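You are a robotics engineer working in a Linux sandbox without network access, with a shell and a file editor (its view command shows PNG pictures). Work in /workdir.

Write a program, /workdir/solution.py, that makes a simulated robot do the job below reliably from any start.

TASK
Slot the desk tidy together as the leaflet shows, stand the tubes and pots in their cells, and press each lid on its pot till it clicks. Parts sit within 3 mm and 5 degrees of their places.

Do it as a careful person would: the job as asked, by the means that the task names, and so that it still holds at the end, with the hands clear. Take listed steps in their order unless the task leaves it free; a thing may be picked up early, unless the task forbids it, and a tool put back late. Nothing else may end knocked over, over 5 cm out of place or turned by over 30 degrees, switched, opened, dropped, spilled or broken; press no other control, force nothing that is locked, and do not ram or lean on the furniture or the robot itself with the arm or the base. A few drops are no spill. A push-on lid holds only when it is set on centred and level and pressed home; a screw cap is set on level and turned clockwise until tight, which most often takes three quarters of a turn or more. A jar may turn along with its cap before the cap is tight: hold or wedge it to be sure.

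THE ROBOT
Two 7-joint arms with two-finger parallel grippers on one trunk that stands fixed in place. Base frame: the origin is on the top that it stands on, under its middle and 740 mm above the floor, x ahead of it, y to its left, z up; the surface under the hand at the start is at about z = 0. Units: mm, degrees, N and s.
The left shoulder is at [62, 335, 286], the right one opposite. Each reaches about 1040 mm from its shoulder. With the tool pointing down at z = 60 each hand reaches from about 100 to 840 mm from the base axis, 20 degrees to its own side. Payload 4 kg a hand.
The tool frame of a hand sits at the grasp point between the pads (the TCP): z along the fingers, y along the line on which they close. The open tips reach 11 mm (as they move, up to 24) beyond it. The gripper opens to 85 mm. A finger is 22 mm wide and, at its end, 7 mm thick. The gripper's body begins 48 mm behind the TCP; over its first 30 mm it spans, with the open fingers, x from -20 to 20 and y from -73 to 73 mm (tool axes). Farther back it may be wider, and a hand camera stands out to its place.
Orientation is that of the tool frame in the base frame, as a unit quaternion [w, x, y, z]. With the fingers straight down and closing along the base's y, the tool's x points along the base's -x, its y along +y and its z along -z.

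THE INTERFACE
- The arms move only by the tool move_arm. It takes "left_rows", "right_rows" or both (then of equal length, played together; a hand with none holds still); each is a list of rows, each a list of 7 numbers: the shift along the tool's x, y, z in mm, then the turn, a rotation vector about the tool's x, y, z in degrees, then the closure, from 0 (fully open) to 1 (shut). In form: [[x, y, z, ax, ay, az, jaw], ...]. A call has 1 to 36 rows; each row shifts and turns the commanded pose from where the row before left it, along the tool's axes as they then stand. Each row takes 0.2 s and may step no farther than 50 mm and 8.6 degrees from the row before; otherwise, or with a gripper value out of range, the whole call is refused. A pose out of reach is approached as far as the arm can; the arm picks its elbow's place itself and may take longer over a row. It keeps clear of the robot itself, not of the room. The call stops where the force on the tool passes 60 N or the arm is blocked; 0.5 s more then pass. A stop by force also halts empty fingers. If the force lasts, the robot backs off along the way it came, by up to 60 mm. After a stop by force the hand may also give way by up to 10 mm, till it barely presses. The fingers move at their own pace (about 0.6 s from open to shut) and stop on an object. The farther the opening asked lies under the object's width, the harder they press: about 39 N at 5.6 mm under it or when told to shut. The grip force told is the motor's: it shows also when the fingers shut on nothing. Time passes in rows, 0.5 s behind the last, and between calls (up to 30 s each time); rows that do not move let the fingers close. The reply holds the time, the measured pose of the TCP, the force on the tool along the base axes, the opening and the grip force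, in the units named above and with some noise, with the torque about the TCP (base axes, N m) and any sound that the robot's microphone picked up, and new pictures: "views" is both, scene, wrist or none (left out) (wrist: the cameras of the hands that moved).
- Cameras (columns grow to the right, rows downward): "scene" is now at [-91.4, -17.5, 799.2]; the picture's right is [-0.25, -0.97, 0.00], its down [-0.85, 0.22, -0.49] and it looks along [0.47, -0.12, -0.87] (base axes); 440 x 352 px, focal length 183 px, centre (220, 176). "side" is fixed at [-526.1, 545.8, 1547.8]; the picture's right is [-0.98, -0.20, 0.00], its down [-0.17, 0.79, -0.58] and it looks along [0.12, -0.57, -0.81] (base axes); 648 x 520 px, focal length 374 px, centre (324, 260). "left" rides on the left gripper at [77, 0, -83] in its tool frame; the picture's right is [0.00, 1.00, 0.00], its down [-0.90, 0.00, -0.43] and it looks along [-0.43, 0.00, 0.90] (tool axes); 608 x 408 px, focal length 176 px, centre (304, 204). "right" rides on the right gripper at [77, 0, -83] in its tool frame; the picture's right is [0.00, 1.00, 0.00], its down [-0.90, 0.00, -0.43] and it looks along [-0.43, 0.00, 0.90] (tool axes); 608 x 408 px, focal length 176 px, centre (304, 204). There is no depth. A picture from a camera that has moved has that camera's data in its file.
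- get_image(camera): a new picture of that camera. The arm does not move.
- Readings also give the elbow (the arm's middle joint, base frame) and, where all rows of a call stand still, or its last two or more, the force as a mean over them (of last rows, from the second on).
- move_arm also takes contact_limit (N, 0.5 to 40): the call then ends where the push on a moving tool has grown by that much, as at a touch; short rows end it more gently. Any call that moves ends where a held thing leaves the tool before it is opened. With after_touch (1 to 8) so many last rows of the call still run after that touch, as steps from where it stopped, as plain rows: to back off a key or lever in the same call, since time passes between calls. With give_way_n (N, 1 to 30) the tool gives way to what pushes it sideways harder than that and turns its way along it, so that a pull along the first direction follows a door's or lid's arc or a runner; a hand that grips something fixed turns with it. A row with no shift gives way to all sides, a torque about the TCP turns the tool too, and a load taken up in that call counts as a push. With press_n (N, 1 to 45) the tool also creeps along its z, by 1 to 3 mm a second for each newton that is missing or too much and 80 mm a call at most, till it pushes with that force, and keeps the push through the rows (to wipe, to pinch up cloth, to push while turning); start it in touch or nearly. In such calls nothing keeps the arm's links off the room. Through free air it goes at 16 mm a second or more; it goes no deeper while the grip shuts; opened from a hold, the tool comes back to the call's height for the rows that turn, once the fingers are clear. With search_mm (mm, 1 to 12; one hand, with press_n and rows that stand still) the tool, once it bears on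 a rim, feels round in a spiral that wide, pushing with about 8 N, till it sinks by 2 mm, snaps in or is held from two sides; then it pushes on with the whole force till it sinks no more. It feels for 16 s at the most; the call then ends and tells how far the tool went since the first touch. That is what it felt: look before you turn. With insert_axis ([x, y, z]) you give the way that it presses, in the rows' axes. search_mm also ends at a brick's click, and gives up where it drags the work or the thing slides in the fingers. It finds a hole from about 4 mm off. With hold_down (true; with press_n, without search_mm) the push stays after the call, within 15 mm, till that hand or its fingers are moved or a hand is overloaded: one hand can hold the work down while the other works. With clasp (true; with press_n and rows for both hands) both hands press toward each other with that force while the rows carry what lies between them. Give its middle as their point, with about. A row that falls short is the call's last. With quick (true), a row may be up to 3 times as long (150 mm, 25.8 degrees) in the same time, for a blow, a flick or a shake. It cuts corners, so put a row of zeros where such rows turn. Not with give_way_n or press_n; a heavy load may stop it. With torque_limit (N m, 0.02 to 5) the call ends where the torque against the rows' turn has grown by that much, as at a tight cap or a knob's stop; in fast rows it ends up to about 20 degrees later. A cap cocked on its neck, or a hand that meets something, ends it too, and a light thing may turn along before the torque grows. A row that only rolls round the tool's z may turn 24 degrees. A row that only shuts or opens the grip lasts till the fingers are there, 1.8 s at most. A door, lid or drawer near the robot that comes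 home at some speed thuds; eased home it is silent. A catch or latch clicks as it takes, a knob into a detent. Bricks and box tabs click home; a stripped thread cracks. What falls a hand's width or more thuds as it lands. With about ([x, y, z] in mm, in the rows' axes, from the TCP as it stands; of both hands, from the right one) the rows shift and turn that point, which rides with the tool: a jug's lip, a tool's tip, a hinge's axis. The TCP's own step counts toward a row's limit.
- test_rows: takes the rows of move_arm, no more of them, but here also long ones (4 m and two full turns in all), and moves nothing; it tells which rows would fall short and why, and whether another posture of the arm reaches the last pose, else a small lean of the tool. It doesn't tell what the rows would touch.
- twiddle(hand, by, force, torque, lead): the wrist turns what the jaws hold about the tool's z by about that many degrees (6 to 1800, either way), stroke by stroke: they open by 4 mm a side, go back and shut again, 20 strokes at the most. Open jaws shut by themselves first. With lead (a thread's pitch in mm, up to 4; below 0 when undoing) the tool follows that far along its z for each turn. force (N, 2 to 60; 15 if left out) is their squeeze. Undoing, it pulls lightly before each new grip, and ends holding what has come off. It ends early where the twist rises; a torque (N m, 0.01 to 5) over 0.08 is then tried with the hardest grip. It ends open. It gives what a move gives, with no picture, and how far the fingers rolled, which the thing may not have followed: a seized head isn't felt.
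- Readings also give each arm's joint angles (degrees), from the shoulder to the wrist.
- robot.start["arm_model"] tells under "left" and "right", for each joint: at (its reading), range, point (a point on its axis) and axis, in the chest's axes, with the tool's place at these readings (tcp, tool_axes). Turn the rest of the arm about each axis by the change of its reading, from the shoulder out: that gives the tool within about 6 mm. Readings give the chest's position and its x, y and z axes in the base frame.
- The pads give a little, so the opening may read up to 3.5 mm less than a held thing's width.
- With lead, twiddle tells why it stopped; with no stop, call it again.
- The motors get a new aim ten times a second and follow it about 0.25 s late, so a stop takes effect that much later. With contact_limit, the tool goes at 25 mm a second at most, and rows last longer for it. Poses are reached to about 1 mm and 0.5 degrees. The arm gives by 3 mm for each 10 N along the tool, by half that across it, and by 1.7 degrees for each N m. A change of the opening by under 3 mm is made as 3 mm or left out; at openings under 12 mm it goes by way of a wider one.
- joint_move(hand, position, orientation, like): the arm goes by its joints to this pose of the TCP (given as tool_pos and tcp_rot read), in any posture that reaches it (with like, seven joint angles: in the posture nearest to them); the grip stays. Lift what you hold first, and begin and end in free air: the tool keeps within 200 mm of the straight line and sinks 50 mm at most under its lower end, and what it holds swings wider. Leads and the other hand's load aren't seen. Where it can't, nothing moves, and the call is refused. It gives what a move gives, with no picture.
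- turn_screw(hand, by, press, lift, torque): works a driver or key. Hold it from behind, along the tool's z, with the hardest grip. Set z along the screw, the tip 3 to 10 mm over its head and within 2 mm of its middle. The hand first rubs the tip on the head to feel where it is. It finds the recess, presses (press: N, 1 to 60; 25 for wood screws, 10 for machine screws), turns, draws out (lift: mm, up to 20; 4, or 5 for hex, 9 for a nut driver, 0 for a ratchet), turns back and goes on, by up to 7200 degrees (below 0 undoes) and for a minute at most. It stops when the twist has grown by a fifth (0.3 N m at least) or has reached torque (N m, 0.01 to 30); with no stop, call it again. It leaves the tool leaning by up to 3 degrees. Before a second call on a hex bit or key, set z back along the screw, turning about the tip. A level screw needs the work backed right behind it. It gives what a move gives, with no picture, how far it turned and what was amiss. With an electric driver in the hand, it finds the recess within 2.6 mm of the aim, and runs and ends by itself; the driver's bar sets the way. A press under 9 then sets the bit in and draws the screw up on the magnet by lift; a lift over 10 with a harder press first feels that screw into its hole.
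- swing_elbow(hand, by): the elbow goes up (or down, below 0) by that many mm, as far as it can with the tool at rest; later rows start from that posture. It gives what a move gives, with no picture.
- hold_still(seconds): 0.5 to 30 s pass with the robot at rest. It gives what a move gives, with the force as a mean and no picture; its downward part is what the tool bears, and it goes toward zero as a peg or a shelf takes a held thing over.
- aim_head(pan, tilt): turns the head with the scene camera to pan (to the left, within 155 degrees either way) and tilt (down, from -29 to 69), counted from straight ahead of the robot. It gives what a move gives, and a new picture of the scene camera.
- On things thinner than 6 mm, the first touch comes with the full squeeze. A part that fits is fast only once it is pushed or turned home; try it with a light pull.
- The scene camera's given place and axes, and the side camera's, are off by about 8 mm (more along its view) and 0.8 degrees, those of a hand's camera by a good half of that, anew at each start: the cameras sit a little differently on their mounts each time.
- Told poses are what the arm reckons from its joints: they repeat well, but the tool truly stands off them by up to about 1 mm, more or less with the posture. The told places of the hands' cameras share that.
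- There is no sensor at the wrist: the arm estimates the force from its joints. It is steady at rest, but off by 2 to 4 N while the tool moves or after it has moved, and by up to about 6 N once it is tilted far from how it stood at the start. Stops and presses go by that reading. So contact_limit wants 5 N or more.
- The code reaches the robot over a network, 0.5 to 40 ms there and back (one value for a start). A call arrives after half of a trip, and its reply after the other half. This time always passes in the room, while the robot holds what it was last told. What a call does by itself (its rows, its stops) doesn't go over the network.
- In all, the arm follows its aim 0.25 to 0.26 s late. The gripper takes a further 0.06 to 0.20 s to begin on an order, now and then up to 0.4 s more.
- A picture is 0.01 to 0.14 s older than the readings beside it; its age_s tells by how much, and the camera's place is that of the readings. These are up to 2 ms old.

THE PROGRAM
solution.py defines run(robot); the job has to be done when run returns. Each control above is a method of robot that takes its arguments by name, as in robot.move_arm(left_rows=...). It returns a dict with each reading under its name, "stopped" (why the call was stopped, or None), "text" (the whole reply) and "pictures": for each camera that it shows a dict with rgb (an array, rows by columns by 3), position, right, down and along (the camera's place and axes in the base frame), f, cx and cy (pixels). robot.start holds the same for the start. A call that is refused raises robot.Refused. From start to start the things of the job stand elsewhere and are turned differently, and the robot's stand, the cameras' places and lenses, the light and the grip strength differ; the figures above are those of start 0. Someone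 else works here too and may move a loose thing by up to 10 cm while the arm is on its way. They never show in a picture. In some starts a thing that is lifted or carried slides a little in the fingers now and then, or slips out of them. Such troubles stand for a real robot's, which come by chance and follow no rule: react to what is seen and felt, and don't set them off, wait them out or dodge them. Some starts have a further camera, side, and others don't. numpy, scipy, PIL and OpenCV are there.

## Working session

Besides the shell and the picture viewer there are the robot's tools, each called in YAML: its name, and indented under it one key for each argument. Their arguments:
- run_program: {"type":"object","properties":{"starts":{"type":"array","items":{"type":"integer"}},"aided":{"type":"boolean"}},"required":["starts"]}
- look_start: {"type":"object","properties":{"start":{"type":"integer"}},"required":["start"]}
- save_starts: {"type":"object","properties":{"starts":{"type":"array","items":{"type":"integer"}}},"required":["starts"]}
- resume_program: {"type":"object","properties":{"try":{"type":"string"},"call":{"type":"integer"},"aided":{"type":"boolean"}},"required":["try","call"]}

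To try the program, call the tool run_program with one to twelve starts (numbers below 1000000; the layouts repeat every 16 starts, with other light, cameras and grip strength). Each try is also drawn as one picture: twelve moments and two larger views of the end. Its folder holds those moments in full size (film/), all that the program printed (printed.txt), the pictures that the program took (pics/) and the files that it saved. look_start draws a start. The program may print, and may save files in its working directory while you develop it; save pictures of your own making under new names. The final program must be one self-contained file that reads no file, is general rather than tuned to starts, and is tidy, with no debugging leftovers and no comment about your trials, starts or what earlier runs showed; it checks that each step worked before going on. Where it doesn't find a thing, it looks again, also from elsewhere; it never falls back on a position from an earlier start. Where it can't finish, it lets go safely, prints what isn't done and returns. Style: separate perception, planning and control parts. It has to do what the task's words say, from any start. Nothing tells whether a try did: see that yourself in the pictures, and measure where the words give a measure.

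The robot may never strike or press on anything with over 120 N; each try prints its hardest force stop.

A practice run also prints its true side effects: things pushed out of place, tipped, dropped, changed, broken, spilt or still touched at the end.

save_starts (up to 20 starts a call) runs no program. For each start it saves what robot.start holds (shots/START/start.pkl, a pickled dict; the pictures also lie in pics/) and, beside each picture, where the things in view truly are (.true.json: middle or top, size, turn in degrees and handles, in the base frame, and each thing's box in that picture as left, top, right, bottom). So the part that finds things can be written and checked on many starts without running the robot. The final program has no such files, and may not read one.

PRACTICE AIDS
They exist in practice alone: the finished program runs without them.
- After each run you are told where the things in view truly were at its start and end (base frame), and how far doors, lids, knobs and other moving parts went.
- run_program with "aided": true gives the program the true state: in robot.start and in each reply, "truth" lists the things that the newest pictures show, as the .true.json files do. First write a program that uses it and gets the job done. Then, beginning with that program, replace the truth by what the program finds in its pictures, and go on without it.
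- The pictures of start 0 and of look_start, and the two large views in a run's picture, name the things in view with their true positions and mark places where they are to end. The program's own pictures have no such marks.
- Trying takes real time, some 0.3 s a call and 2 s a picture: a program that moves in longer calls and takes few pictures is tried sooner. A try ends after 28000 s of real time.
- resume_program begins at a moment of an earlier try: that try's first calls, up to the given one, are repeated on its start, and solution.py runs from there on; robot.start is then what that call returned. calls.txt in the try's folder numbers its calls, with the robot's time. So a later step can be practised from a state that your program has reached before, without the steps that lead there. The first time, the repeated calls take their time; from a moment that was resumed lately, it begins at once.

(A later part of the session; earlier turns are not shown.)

```bash
cd /workdir/dev; cat > /tmp/p2.py <<'EOF'
import sys; sys.path.insert(0,'/workdir/dev')
from ed import *
sub('10','''WALL = 255.0
''','''WALL = 255.0
OTHER_MAT = (-280.0, 320.0)
''')
sub('10','''    def trays(self, top=BASE_TOP):''','''    def foreign(self, points):
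        """Which points lie on the mat to the left, where another kit has parts of the same colours."""
        return np.all(self.racks[RACKS[1]].local(points)[:, :2] > OTHER_MAT, axis=1)

    def trays(self, top=BASE_TOP):''')
sub('27','''        self.part = part
        unlike''','''        self.part, self.foreign = part, scene.foreign
        unlike''')
sub('27','''        return np.mean(scores, 0) - unlikely

    def _scatter''','''        return np.mean(scores, 0) - unlikely - self.foreign(middles)

    def _scatter''')
sub('26','''@dataclass
class Sighting:''','''def fit_in_cell(views, part, middle, blockers):
    """The pose of a cup, or of a lid on its pot, anywhere in the cell with this middle."""
    guesses = [middle, *(middle.shifted(aside) for aside in circle(5.0, 0.0, 6))]
    return max((fit_round(views, part, guess, blockers) for guess in guesses), key=Fit.count)


@dataclass
class Sighting:''')
sub('26','''def sight_round(views, part, guess, blockers=()):
    """A cup or a lid near the guess, and how sure it is by shape and colour that it is this one."""''',
'''def sight_round(views, part, guess, blockers=(), known=False):
    """A cup or a lid near the guess, and how sure it is by shape and colour that it is this one.

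    A lid has to show its knob, which is faint in the shade, unless it is known to have been there."""''')
sub('26','''        shape *= 0.7 * min(1.0, 6.0 * fit.share(KNOB, within=1.2))''','''        shape *= 0.7 * np.clip(6.0 * fit.share(KNOB, within=1.2), 0.35 * known, 1.0)''')
sub('50','''sight_round(views, part, was, scene.solids(but=[part]))''','''sight_round(views, part, was, scene.solids(but=[part]), known=True)''')
sub('50','''            fit = fit_round(views, part, guess, blockers, (6, 3, 2))''','''            fit = fit_in_cell(views, part, guess, blockers)''')
sub('26','''def fit_round(views, part, guess, blockers=(), reaches=(4, 2, 2)):''','''def fit_round(views, part, guess, blockers=()):''')
sub('26','''(20, 20, 0, 0, 0, 0), reaches, blockers, 0.12)''','''(20, 20, 0, 0, 0, 0), (4, 2, 2), blockers, 0.12)''')
# clicked lids
sub('50','''    `strayed` tells where the parts that have gone astray were last, `stands` where a part can be put back.
''','''    `strayed` tells where the parts that have gone astray were last, `stands` where a part can be put back,
    `clicked` which lids are fast on their pots.
''')
sub('50','''        self.stands = {}
''','''        self.stands = {}
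        self.clicked = set()
''')
sub('50','''            grounds.append((around(place, 150.0), BASE_TOP + part.pot.height - PLUG / 3))''',
'''            grounds.append((around(place, 150.0), part.home.pos[2] + (0.0 if part in self.clicked else 4.0)))''')
sub('50','''        if isinstance(part, Panel) and pose.tilt < 12.0:
''','''        if part in self.clicked and apart(pose, scene.base @ part.home) < 12.0:
            scene.fitted[part] = (scene.base.inverse() @ pose).at_height(part.home.pos[2])
            return
        if isinstance(part, Panel) and pose.tilt < 12.0:
''')
sub('50','''                if clicked:
                    return True''','''                if clicked:
                    self.clicked.add(lid)
                    return True''')
cut('50','''    def centre(self, part, stood):''','''    def straighten(self, panel):''','''    def shift(self, part, stood, by):
        """Grips a fitted part again where the tool stood, and shifts it.  Returns where the tool stands then."""
        arm, tool, step = self.arm, self.scene.base @ stood, 2.0 * UP + self.scene.base.rot @ by
        if self.reach(tool, UP):
            arm.settle(tool, 0.3)
        if np.linalg.norm(arm.pose.pos - tool.pos) < 2.0:
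            arm.grip(gripping_opening(part))
            lifted = arm.pose.shifted(step)
            arm.follow([arm.aim.shifted(2.0 * UP), arm.aim.shifted(step)])
            arm.settle(lifted, 0.3)
            arm.move(arm.aim.shifted(-2.0 * UP))
        note('shifted', self, by)
        return self.let_go(part)

    def centre(self, part, stood):
        """Shifts a cup, or a pot by its lid's knob, toward its place while that helps.  Returns whether it is in view.

        It is gripped again just where the tool stood when it was let go, so only the shift need be exact."""
        off = math.inf
        for tries_left in range(3, -1, -1):
            pose = self.inspect(part)
            if not pose:
                return False
            self.scene.fitted[part] = pose
            before, off = off, apart(pose, self.scene.place(part))
            if off < CENTRED or off > max(before - 0.5, 2.0 * CENTRED) or not tries_left:
                return True
            stood = self.shift(part, stood, self.scene.place(part).pos - pose.pos)

''')
sub('50','''            if self.inspect(part) if isinstance(part, Panel) else self.centre(part, stood):
                return
        else:
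            self.set_down(self.stands[part])
        self.search_for(part, self.arm.pose.pos)
''','''            if not (self.inspect(part) if isinstance(part, Panel) else self.centre(part, stood)):
                self.search_for(part, self.scene.base.apply(part.home.pos))
        else:
            self.set_down(self.stands[part])
            self.search_for(part, self.stands[part].pos)
''')
cut('50','''    def review(self, part):''','''    def empty_hand(self):''','''    def review(self, part):
        """A last look at a tube or at a lidded pot, which is centred again if it has shifted."""
        scene = self.scene
        for _ in range(3):
            pose = self.inspect(part)
            if not pose:
                self.search_for(part, scene.base.apply(part.home.pos))
                self.do_step([part])
                continue
            scene.fitted[part] = pose
            plan = apart(pose, scene.place(part)) > 1.5 * CENTRED and plan_taking(part, scene, self.arms, self.arm)
            if not plan or plan.cost > CRAMPED:
                return
            self.use(plan.arm)
            self.arm.asked = release_opening(part)
            self.centre(part, spun(pose, plan.spin_from) @ plan.grasp)

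    def do(self):
        self.survey()
        for step in STEPS:
            self.do_step(step)
        for part in TUBES + LIDS:
            self.review(part)
        for part in TUBES + LIDS:
            if apart(self.scene.fitted[part], self.scene.place(part)) > TOLERANCE:
                raise Stuck(f"the {part.name} is not centred in its cell")

''')
sub('50','''CENTRED = 1.2
''','''CENTRED = 1.2
TOLERANCE = 3.0
''')
EOF
python3 /tmp/p2.py; ./final.sh; cd /workdir; python3 dev/lint.py; cd dev; grep -n "def apart" -A4 src/00_head.py; grep -n "def at_height" -A3 src/00_head.py
cat > e2.py <<'EOF'
from e import *
import json
R=(35,151)
cal=[pv(R,n,85.) for n in (11,14,17,19,22,27)]
mr,fit=calibrate(cal,level(329,15,0,-93))
cal=[pv(R,n,85.) for n in (41,44,46,49,51,56)]
ml,fit=calibrate(cal,level(329,15,0,-93))
sc=Scene(level(334.8,13.6,0,-93.1),{RACKS[0]:level(355,212,0,-90),RACKS[1]:level(470,0,0,0)},{}, {p:p.home for p in PARTS[:-1]})
lid=LIDS[2]
for n in (643,673):
    v=pv(R,n,28.); v.remount(mr)
    print(n,sight_round([v],lid,level(124.8,251.5,0),known=True).sureness)
for n in (723,745,764,781):
    v=pv(R,n); v.remount(ml)
    for p in LIDS+TUBES:
        f=fit_in_cell([v],p,sc.base@p.home,sc.solids(but=[p])); print(n,p.name,round(f.share(),2),(sc.base.inverse()@f.pose).pos)
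V=[pv(R,n,85.) for n in (784,788,792,794,796)]
for v in V: v.remount(ml)
for z in (71,75): print(z,find_round(V,lid,around(np.array([275.,31,0]),150.),sc,z))
print(likely_place(V,lid,sc))
V=[pv(R,n,85.) for n in (800,805,809,813,815)]
for v in V: v.remount(ml)
s=find_any_way(V,lid,sc,np.array([382.,392,0]),150.); print(s.sureness,s.pose.pos)
for s in range(16):
    T=json.load(open(f'/workdir/shots/{s}/pics/000_scene.true.json'))['things']
    ry=[t for t in T if t['name'].startswith('medium')]
    print(s,[round(t.get('middle',t.get('centre'))[1]-ry[0].get('middle',ry[0].get('centre'))[1]) for t in T if 'lid' in t['name']] if ry else '',end='; ')
EOF
python3 e2.py
```

```text
2738 solution.py
151:def apart(one, other):
152-    """How far two poses are apart as seen from above."""
153-    return float(np.linalg.norm(one.pos[:2] - other.pos[:2]))
154-
155-
86:    def at_height(self, z):
87-        return Pose([self.pos[0], self.pos[1], z], self.rot)
88-
89-    def nudged(self, six):
643 0.05829651256402333
673 0.0533154465711635
723 red pot lid 0.74 [-55.47 -28.72  71.  ]
723 orange pot lid 0.84 [  0.01 -28.78  71.  ]
723 yellow pot lid 1.0 [ 53.94 -28.23  71.  ]
723 purple tube 0.99 [55.02 28.29 15.  ]
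723 teal tube 0.97 [-0.89 28.56 15.  ]
723 blue tube 0.71 [-56.64  28.81  15.  ]
745 red pot lid 0.66 [-55.02 -28.77  71.  ]
745 orange pot lid 0.86 [ -0.04 -28.69  71.  ]
745 yellow pot lid 0.92 [ 59.95 -23.12  71.  ]
745 purple tube 1.0 [55.03 28.36 15.  ]
745 teal tube 0.96 [-0.86 28.58 15.  ]
745 blue tube 0.74 [-56.63  28.86  15.  ]
764 red pot lid 0.82 [-55.63 -28.95  71.  ]
764 orange pot lid 0.88 [  0.15 -28.96  71.  ]
764 yellow pot lid 0.96 [ 59.99 -23.38  71.  ]
764 purple tube 0.99 [55.07 28.17 15.  ]
764 teal tube 0.95 [-0.82 28.38 15.  ]
764 blue tube 0.73 [-56.59  28.65  15.  ]
781 red pot lid 0.68 [-58.08 -24.49  71.  ]
781 orange pot lid 0.9 [ -0.05 -28.89  71.  ]
781 yellow pot lid 0.94 [ 60.   -23.35  71.  ]
781 purple tube 1.0 [55.04 28.21 15.  ]
781 teal tube 0.96 [-0.81 28.5  15.  ]
781 blue tube 0.76 [-56.64  28.72  15.  ]
71 Sighting(sureness=np.float64(0.013376033645461905), pose=Pose(pos=array([399.54, -52.43,  71.  ]), rot=array([[1., 0., 0.],
       [0., 1., 0.],
       [0., 0., 1.]])))
75 Sighting(sureness=np.float64(0.13985519738109714), pose=Pose(pos=array([308.49, -44.95,  75.  ]), rot=array([[1., 0., 0.],
       [0., 1., 0.],
       [0., 0., 1.]])))
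[400.  48.   0.]
0.0 [357.92 243.7    1.22]
0 [223, 280]; 1 [-41, 283]; 2 [116, 259]; 3 [84, 91]; 4 [185, 83]; 5 [161, 279]; 6 [148, 302]; 7 [31, 143]; 8 [219, 308]; 9 [99, 177]; 10 [109, -166]; 11 [109, 141]; 12 [14, 273]; 13 [176, 222]; 14 [174, 156]; 15 [237, 142]; 
```

View /workdir/runs/035_start147/film.png

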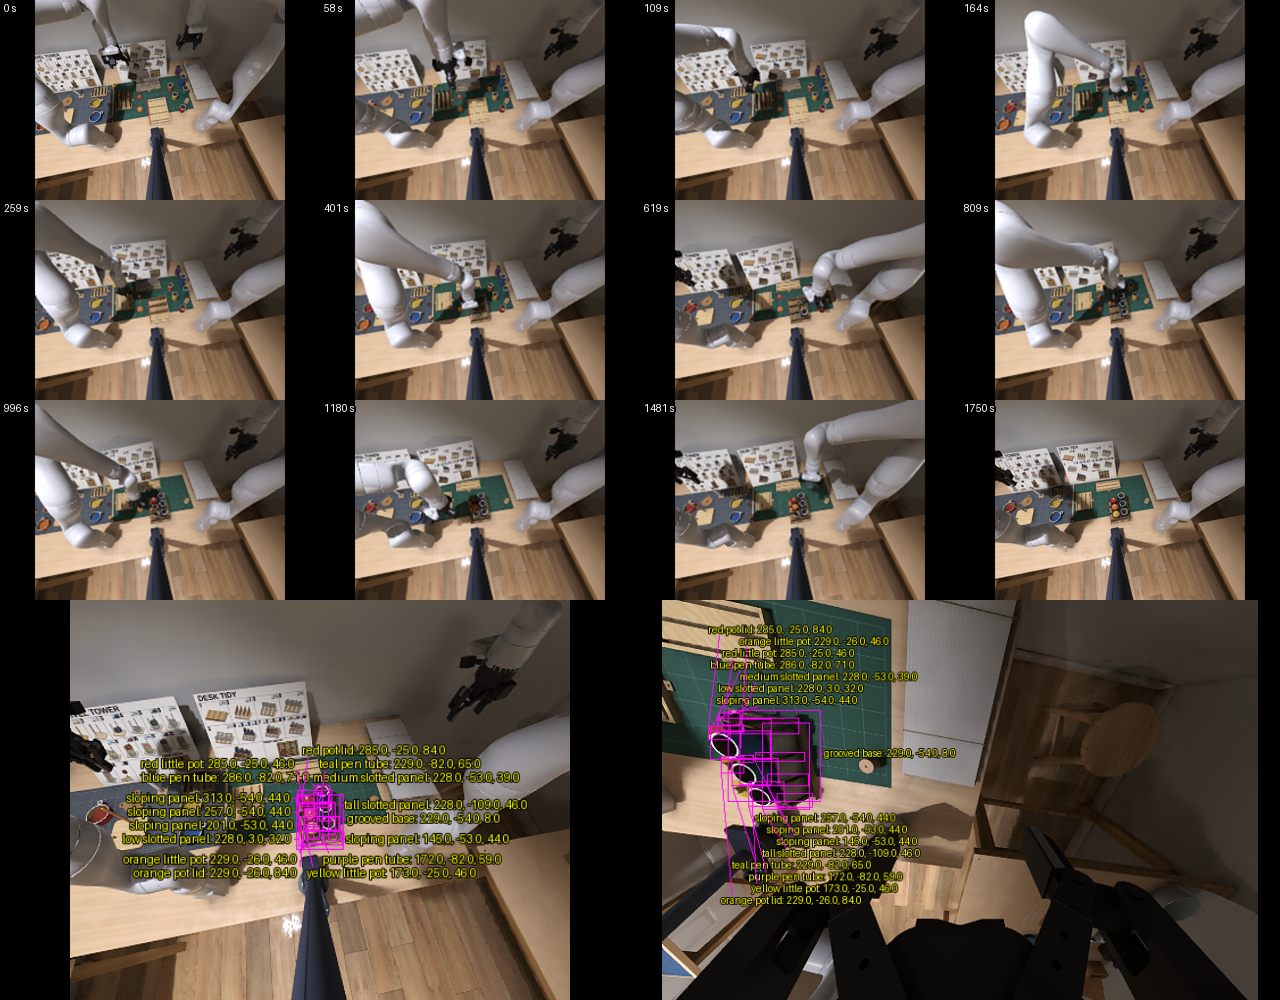

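```bash
cd /workdir/dev; cat > e2.py <<'EOF'
from e import *
import json
R=(35,151)
cal=[pv(R,n,85.) for n in (11,14,17,19,22,27)]
mr,fit=calibrate(cal,level(329,15,0,-93))
lid=LIDS[2]; ims=[]
for n in (639,643,663,673):
    v=pv(R,n,28.); v.remount(mr)
    f=fit_round([v],lid,level(124.8,251.5,0))
    pts=f.pose.apply(np.r_[circle(13.0, LID_DISC), circle(18.0, LID_DISC)])
    c=v.colours(pts)
    print(n,f.share(within=1.2),f.count(within=1.2),f.share(KNOB,within=1.2),colour_share(lid,[v],f.pose),f.pose.pos,np.median(c,0),np.median(cv2.cvtColor(c[None]/255,cv2.COLOR_RGB2HSV)[0],0))
EOF
python3 e2.py
cd /workdir/runs/035_start147; python3 - <<'EOF'
import json,glob,re
fs=sorted(glob.glob('pics/*.json'),key=lambda f:int(re.search(r'(\d+)_',f)[1]))
out=[]
for f in fs:
    n=int(re.search(r'(\d+)_',f)[1])
    d=json.load(open(f))
    if n>520: out.append(f"{f[5:-5].replace('_left','L').replace('_right','R')}:{','.join(str(round(x)) for x in d['position'])}")
print('  '.join(out))
EOF
```

```text
639 0.7678571428571429 43 0.35714285714285715 0.5630409717559814 [124.89 251.9    0.  ] [71.05 55.49 21.14] [41.08  0.7   0.28]
643 0.4523809523809524 19 0.047619047619047616 0.5259835720062256 [124.73 251.69   0.  ] [43.31 34.26 12.31] [42.37  0.73  0.17]
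663 0.6607142857142857 37 0.32142857142857145 0.5378613471984863 [124.62 251.     0.  ] [70.85 54.8  20.5 ] [41.04  0.71  0.28]
673 0.41304347826086957 19 0.0 0.5268551111221313 [124.64 251.19   0.  ] [33.91 26.16  7.19] [42.13  0.78  0.13]
521L:198,-305,154  526L:197,-45,285  530L:12,-229,284  534L:196,-304,284  537L:382,-229,283  539L:197,-228,284  541L:345,-162,284  543L:160,22,284  545L:84,-162,284  547L:160,-292,284  549L:159,-163,283  551L:146,-238,249  558L:145,-239,154  562L:284,-101,315  564L:284,-100,226  568L:285,-102,167  574L:284,-24,248  594L:284,-24,248  615L:284,-24,249  619L:454,-240,249  622L:454,-239,154  626L:278,-83,316  628L:278,-82,227  635L:279,-83,168  642L:228,-23,248  662L:228,-23,249  666L:373,-246,249  673L:373,-246,154  677L:223,-82,316  679L:222,-82,226  683L:223,-83,169  689L:176,-22,249  693L:436,48,249  696L:438,47,120  700L:336,-83,282  702L:335,-82,206  713L:284,-23,247  715L:320,43,248  723L:320,43,120  727L:280,-83,282  729L:280,-84,207  743L:228,-23,247  747L:604,317,249  749L:531,107,284  751L:661,291,286  755L:532,477,283  760L:345,291,284  762L:531,292,284  764L:346,291,284  766L:532,107,284  768L:661,292,286  772L:531,476,284  774L:531,291,284  776L:624,181,283  780L:440,364,284  785L:254,181,284  787L:440,-4,284  789L:440,181,284  791L:331,330,284  793L:516,145,284  795L:647,330,284  799L:518,515,283  801L:517,331,283  803L:405,180,283  807L:221,365,284  812L:90,180,284  814L:221,-4,284  816L:219,181,284  818L:332,333,284  822L:516,148,284  824L:646,332,284  828L:516,518,283  832L:517,333,283  837L:625,-60,284  841L:440,126,284  845L:255,-59,283  847L:440,-243,284  849L:441,-59,283  853L:360,232,284  857L:546,417,284  861L:361,602,284  865L:231,417,283  867L:361,416,283  872L:405,-59,284  876L:220,125,283  878L:90,-60,284  882L:221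,-245,284  884L:221,-59,283  888L:254,393,284  890L:384,208,283  894L:568,393,285  898L:384,576,284  902L:384,392,284  906R:255,-300,284  908R:440,-485,285  912R:625,-300,285  916R:440,-116,284  918R:440,-300,284  920R:312,-242,284  922R:498,-112,284  926R:311,72,285  930R:182,-113,284  932R:312,-113,285  934R:405,-299,284  939R:220,-115,285  943R:220,-484,285  947R:220,-300,284  951R:200,167,285  955R:384,-18,285  957R:569,168,285  961R:385,298,285  963R:384,168,284  971L:575,282,250  974L:581,282,135  979L:527,146,283  983L:653,331,284  985L:524,516,284  987L:338,332,283  989L:523,332,284  991L:475,271,248  997L:475,272,147  1004L:524,515,285  1006L:340,331,283  1010L:525,147,285  1014L:654,330,284  1017L:524,330,283  1019L:542,240,231  1026L:545,239,102  1030L:86,-56,265  1032L:86,-56,188  1048L:173,-24,249  1071L:173,-23,249  1073L:173,-80,254  1075L:229,-79,266  1077L:285,-80,278  1079L:284,-24,249  1081L:229,-24,249  1084L:173,-24,248
```

```bash
cd /workdir/runs/035_start147; python3 /tmp/mm.py . 747 749 762 971 974 989 991 997 1026
```

```text
(no output)
```

View /workdir/pics/m.png

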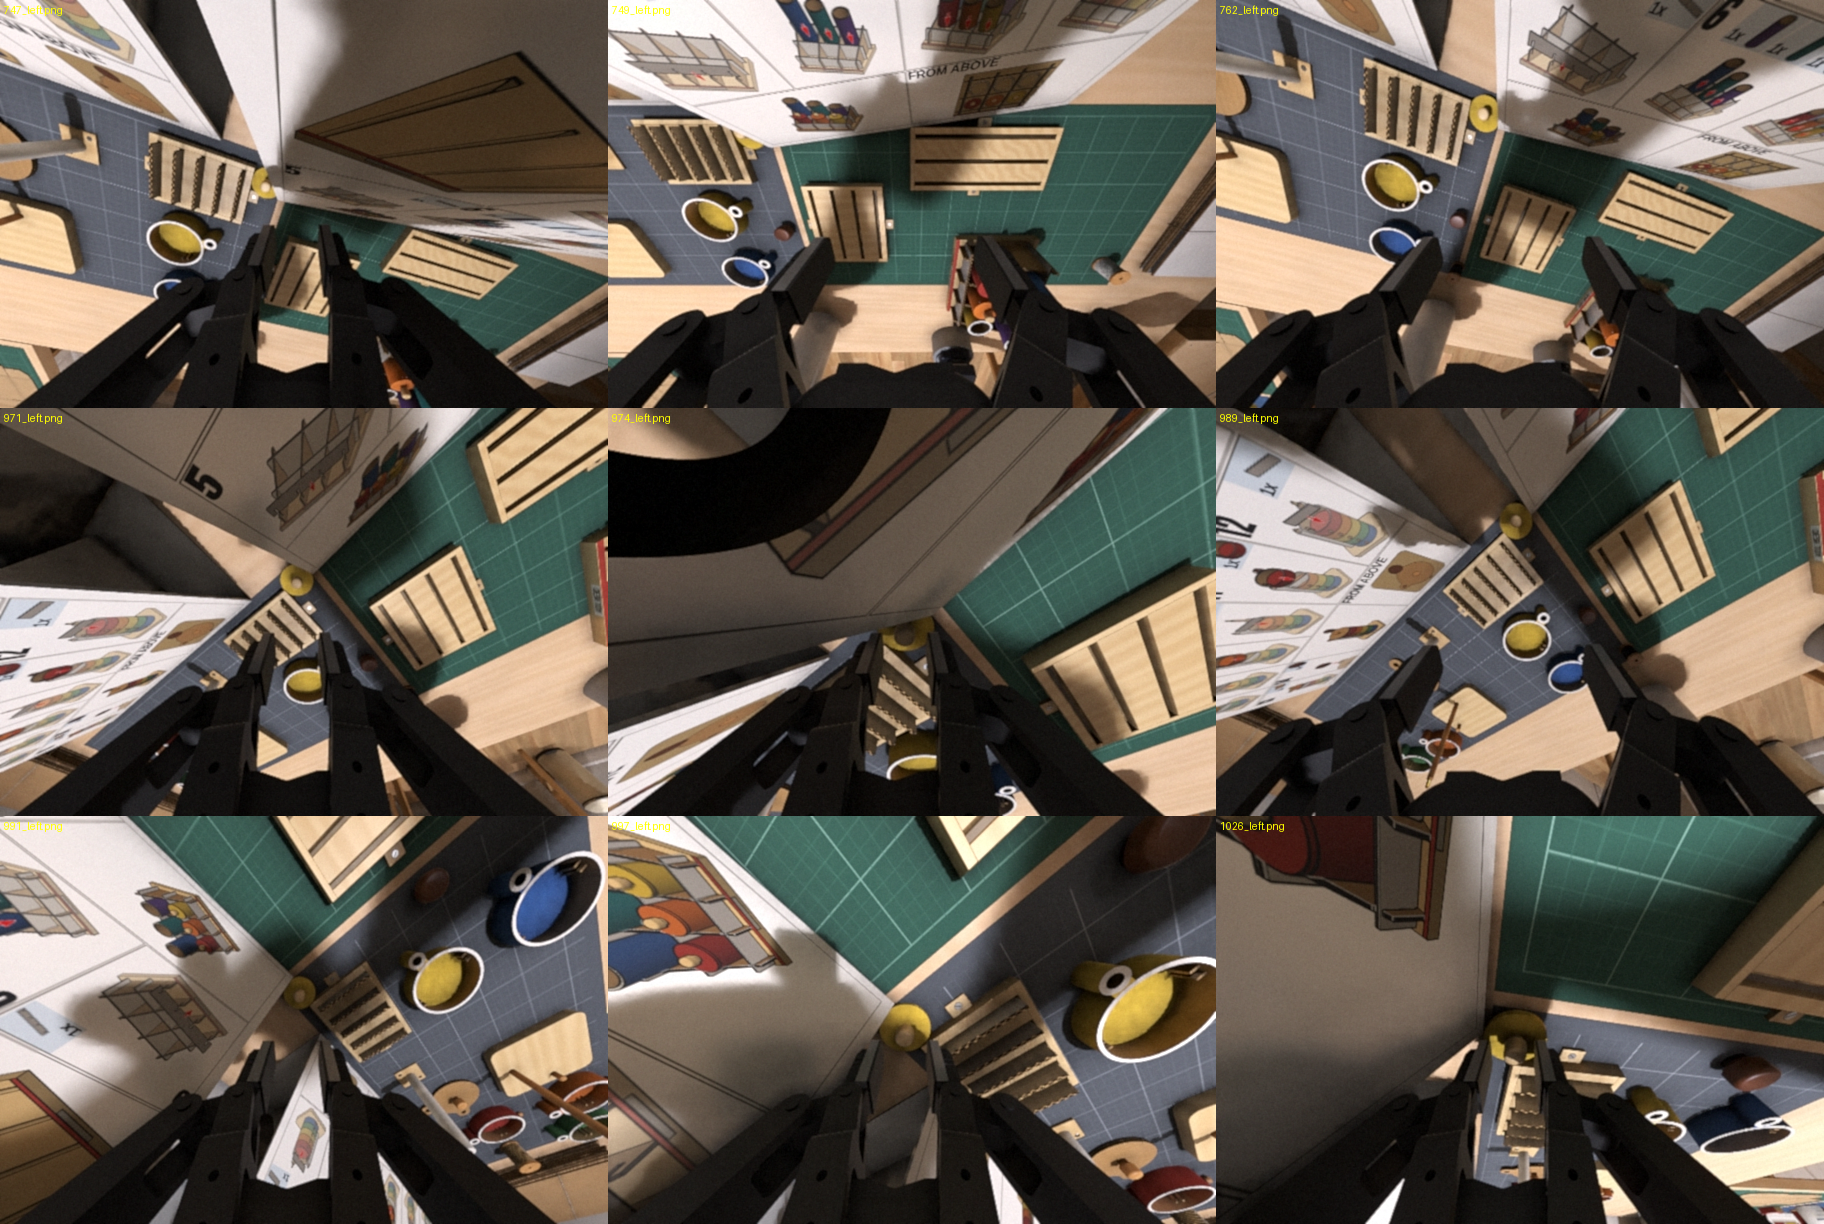

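```bash
cd /workdir/dev; cat > e3.py <<'EOF'
from e import *
import json
def ground(v,px,z=0.):
    d=v.camera.rot@np.r_[(np.array(px,float)-v.centre)/v.focal,1.]; return v.camera.pos+d*(z-v.camera.pos[2])/d[2]
R=(35,147)
print(ground(pv(R,762),(1500-1216,131)),ground(pv(R,989),(1531-1216,509-408)),ground(pv(R,749),(768-608,147)),ground(pv(R,749),(1097-608,106)))
ims=[]
for s in range(145,157):
    R=(35,s)
    fs=sorted(glob.glob(rundir(R)+'/pics/*_left.json'),key=lambda f:int(os.path.basename(f).split('_')[0]))
    v=pv(R,int(os.path.basename(fs[2]).split('_')[0]),85.)
    T=json.load(open(f'/workdir/shots/{s%16}/pics/000_scene.true.json'))['things']
    ry=[t for t in T if t['name'].startswith('medium')][0]; ry=ry.get('middle',ry.get('centre'))[1]
    sc=Scene(None,{RACKS[1]:level(470,ry,0,0)})
    b=backdrop(sc); b=b[b[:,0]<720]
    ims.append(pic(v,1,(0,0,608,250),pts=[(b,(255,0,0))],text=s))
cv2.imwrite('/workdir/pics/m.png',np.vstack([np.hstack(ims[i:i+3]) for i in range(0,12,3)])[...,::-1])
EOF
python3 e3.py
```

```text
[505.55 314.28   0.  ] [531.39 303.61   0.  ] [492.39 331.13   0.  ] [ 549.17 -152.93    0.  ]
```

View /workdir/pics/m.png

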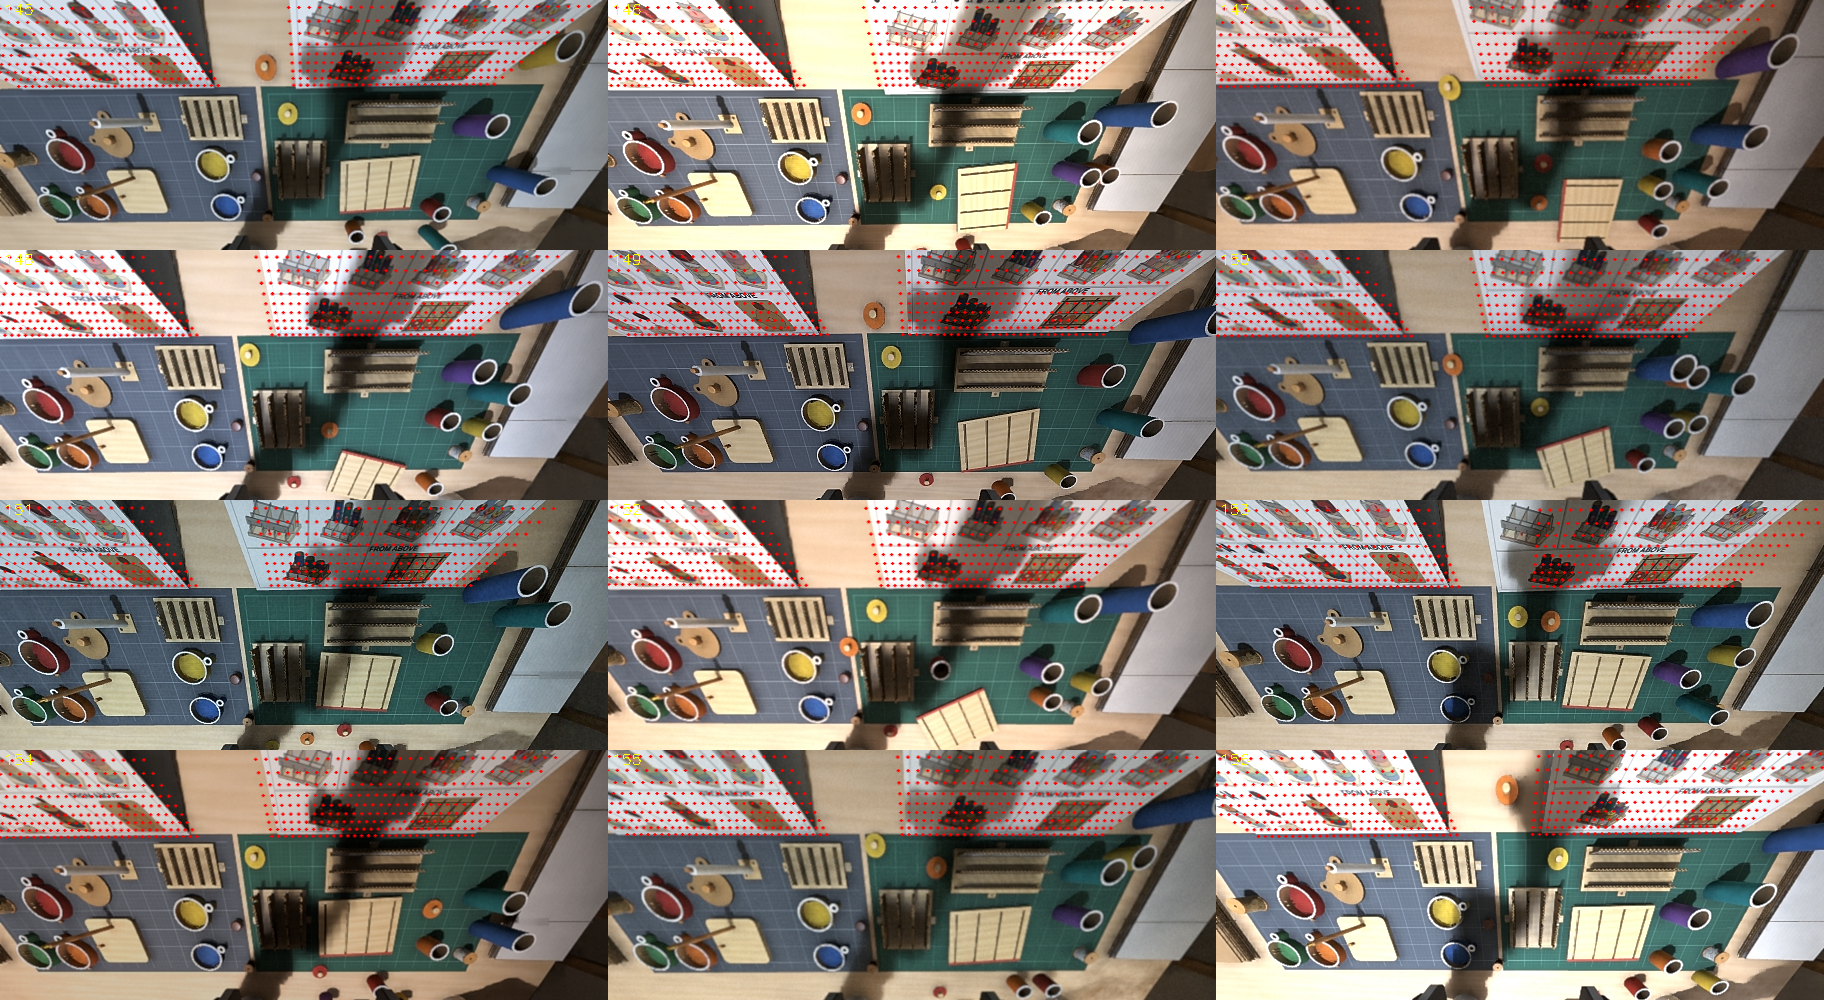

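```bash
cd /workdir/dev; cat > e4.py <<'EOF'
from e import *
ims=[]
for s in (147,151,153,156,149,145):
    R=(35,s); d=rundir(R)
    fs=sorted(glob.glob(d+'/film/*.png'))
    row=[]
    for i in (0,1,2,3,5,7,11):
        a=cv2.imread(fs[i])[70:260,150:450]; a=cv2.resize(a,None,fx=.87,fy=.87,interpolation=cv2.INTER_AREA); cv2.putText(a,f'{s} '+os.path.basename(fs[i]),(3,12),0,.45,(0,255,255),1); row.append(a)
    ims.append(np.hstack(row))
cv2.imwrite('/workdir/pics/m.png',np.vstack(ims))
EOF
python3 e4.py
```

```text
(no output)
```

View /workdir/pics/m.png

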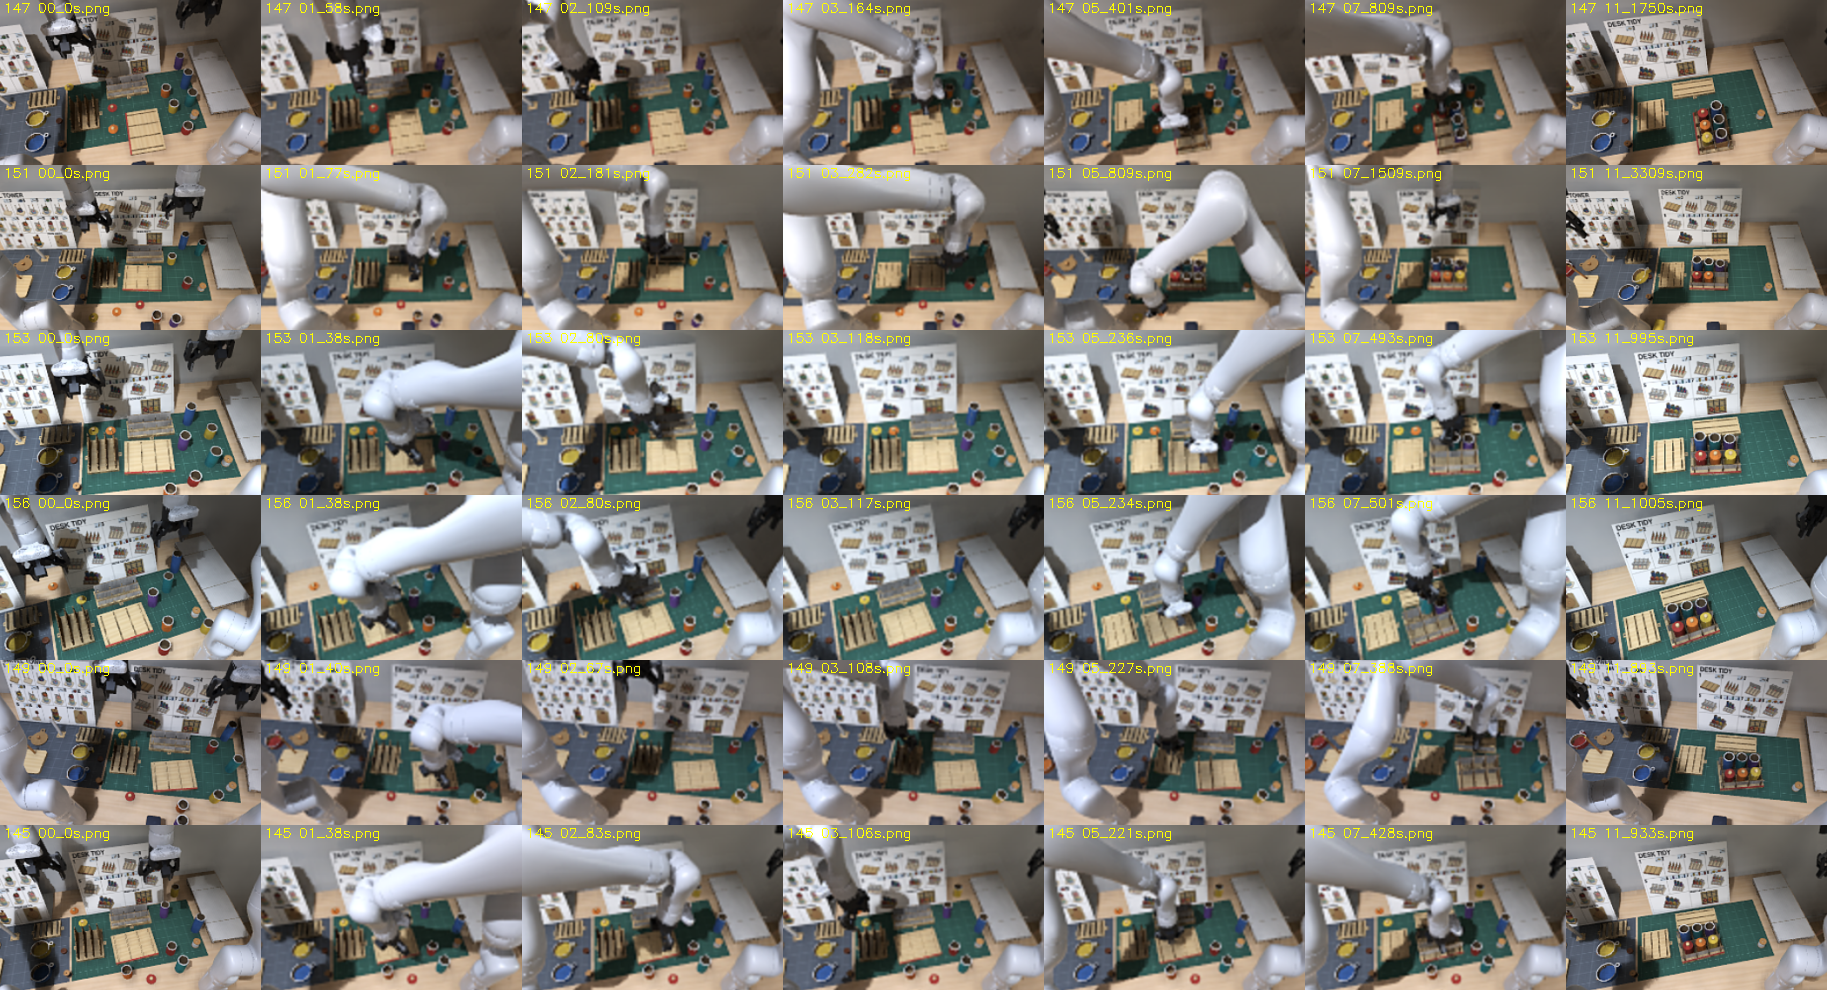

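```bash
cd /workdir/dev; cat > e4.py <<'EOF'
from e import *
R=(35,147)
sc=Scene(None,{RACKS[1]:level(470,0,0,0)})
line=np.linspace([545,-220,0],[545,220,0],30); line=np.r_[line,np.linspace([545,-220,0],[645,-220,130],10),np.linspace([545,220,0],[645,220,130],10)]
ns=sorted(int(os.path.basename(f).split('_')[0]) for f in glob.glob(rundir(R)+'/pics/*t.json'))[2:]
good=[]
for n in ns:
    if n>750: break
    v=pv(R,n,40.)
    if v.sees(line[:30]).mean()>0.85: good.append(v)
print([v.n for v in good])
pick=[good[i] for i in np.linspace(0,len(good)-1,20).round().astype(int)]
ims=[pic(v,.6,pts=[(line,(255,0,0))],text=v.n) for v in pick]
cv2.imwrite('/workdir/pics/m.png',np.vstack([np.hstack(ims[i:i+5]) for i in range(0,20,5)])[...,::-1])
EOF
python3 e4.py
```

```text
[6, 33, 35, 46, 51, 74, 76, 92, 122, 157, 186, 327, 541, 562, 619, 622, 666, 747, 749]
```

View /workdir/pics/m.png

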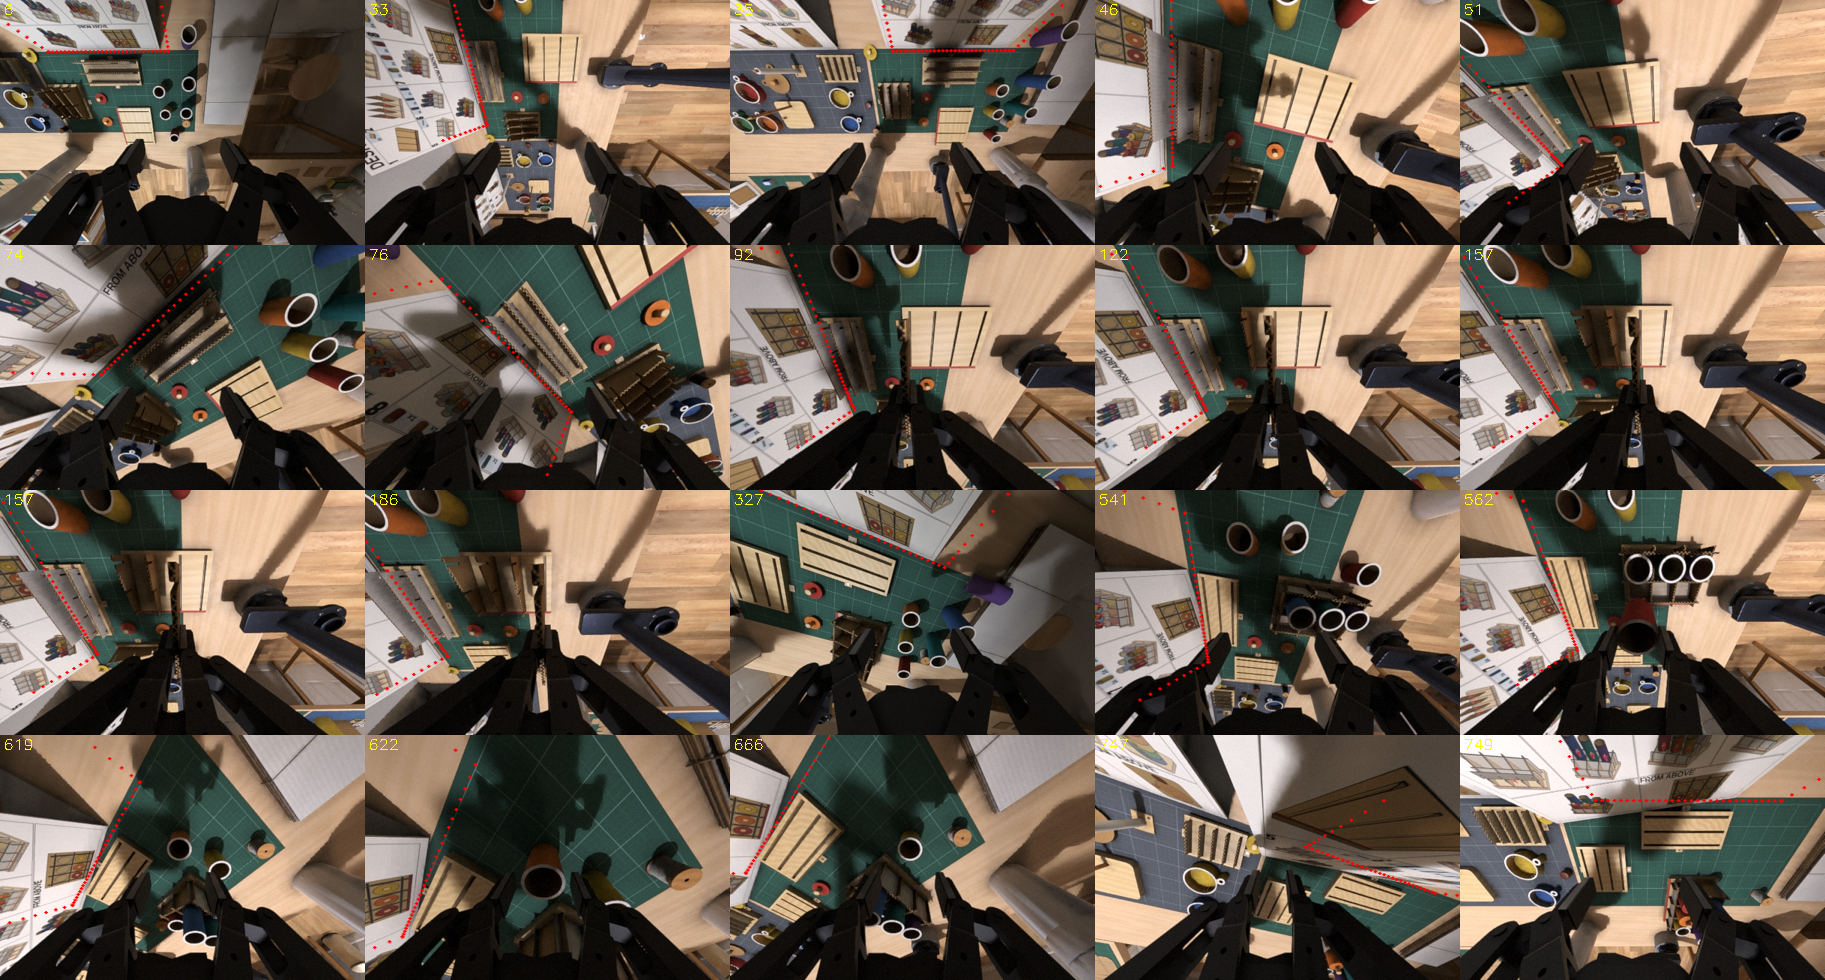

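```bash
cd /workdir/dev; cat > e4.py <<'EOF'
from e import *
R=(35,147)
line=np.linspace([545,-220,0],[545,220,0],30); line=np.r_[line,np.linspace([545,-220,0],[645,-220,130],10),np.linspace([545,220,0],[645,220,130],10)]
ns=sorted(int(os.path.basename(f).split('_')[0]) for f in glob.glob(rundir(R)+'/pics/*t.json'))[2:]
good=[pv(R,n,40.) for n in ns if 315<n<542]
print('  '.join(f"{v.n}:{v.tool.pos.round().astype(int)}" for v in good))
pick=good[:20]
ims=[pic(v,.6,pts=[(line,(255,0,0))],text=v.n) for v in pick]
cv2.imwrite('/workdir/pics/m.png',np.vstack([np.hstack(ims[i:i+5]) for i in range(0,20,5)])[...,::-1])
EOF
python3 e4.py
```

```text
316:[387 -74 201]  321:[ 287 -308  202]  323:[ 383 -417  202]  325:[ 400 -282  201]  327:[ 458 -167  202]  332:[ 331 -402  202]  334:[ 453 -511  201]  336:[ 601 -375  202]  338:[ 458 -352  201]  353:[ 396 -365  201]  355:[ 489 -473  201]  357:[ 603 -355  201]  361:[ 659 -159  234]  365:[ 580 -364  202]  367:[ 567 -289  166]  373:[ 567 -289   89]  377:[173 -80 251]  379:[171 -81 176]  382:[171 -81 101]  388:[ 191 -155  172]  406:[ 191 -156  173]  425:[ 192 -155  173]  428:[ 334 -282  168]  431:[ 333 -283   95]  435:[227 -81 257]  437:[228 -81 181]  440:[228 -81 109]  446:[ 298 -113  185]  463:[ 297 -114  185]  467:[ 436 -289  168]  474:[ 436 -290  100]  478:[284 -82 263]  480:[283 -81 186]  485:[284 -80 113]  491:[ 347 -125  196]  510:[ 347 -126  197]  518:[ 197 -230  166]  521:[ 198 -228   71]  526:[274 -45 202]  530:[  -1 -153  202]  534:[ 256 -254  201]  537:[ 369 -153  201]  539:[ 211 -153  201]  541:[331 -87 201]
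```

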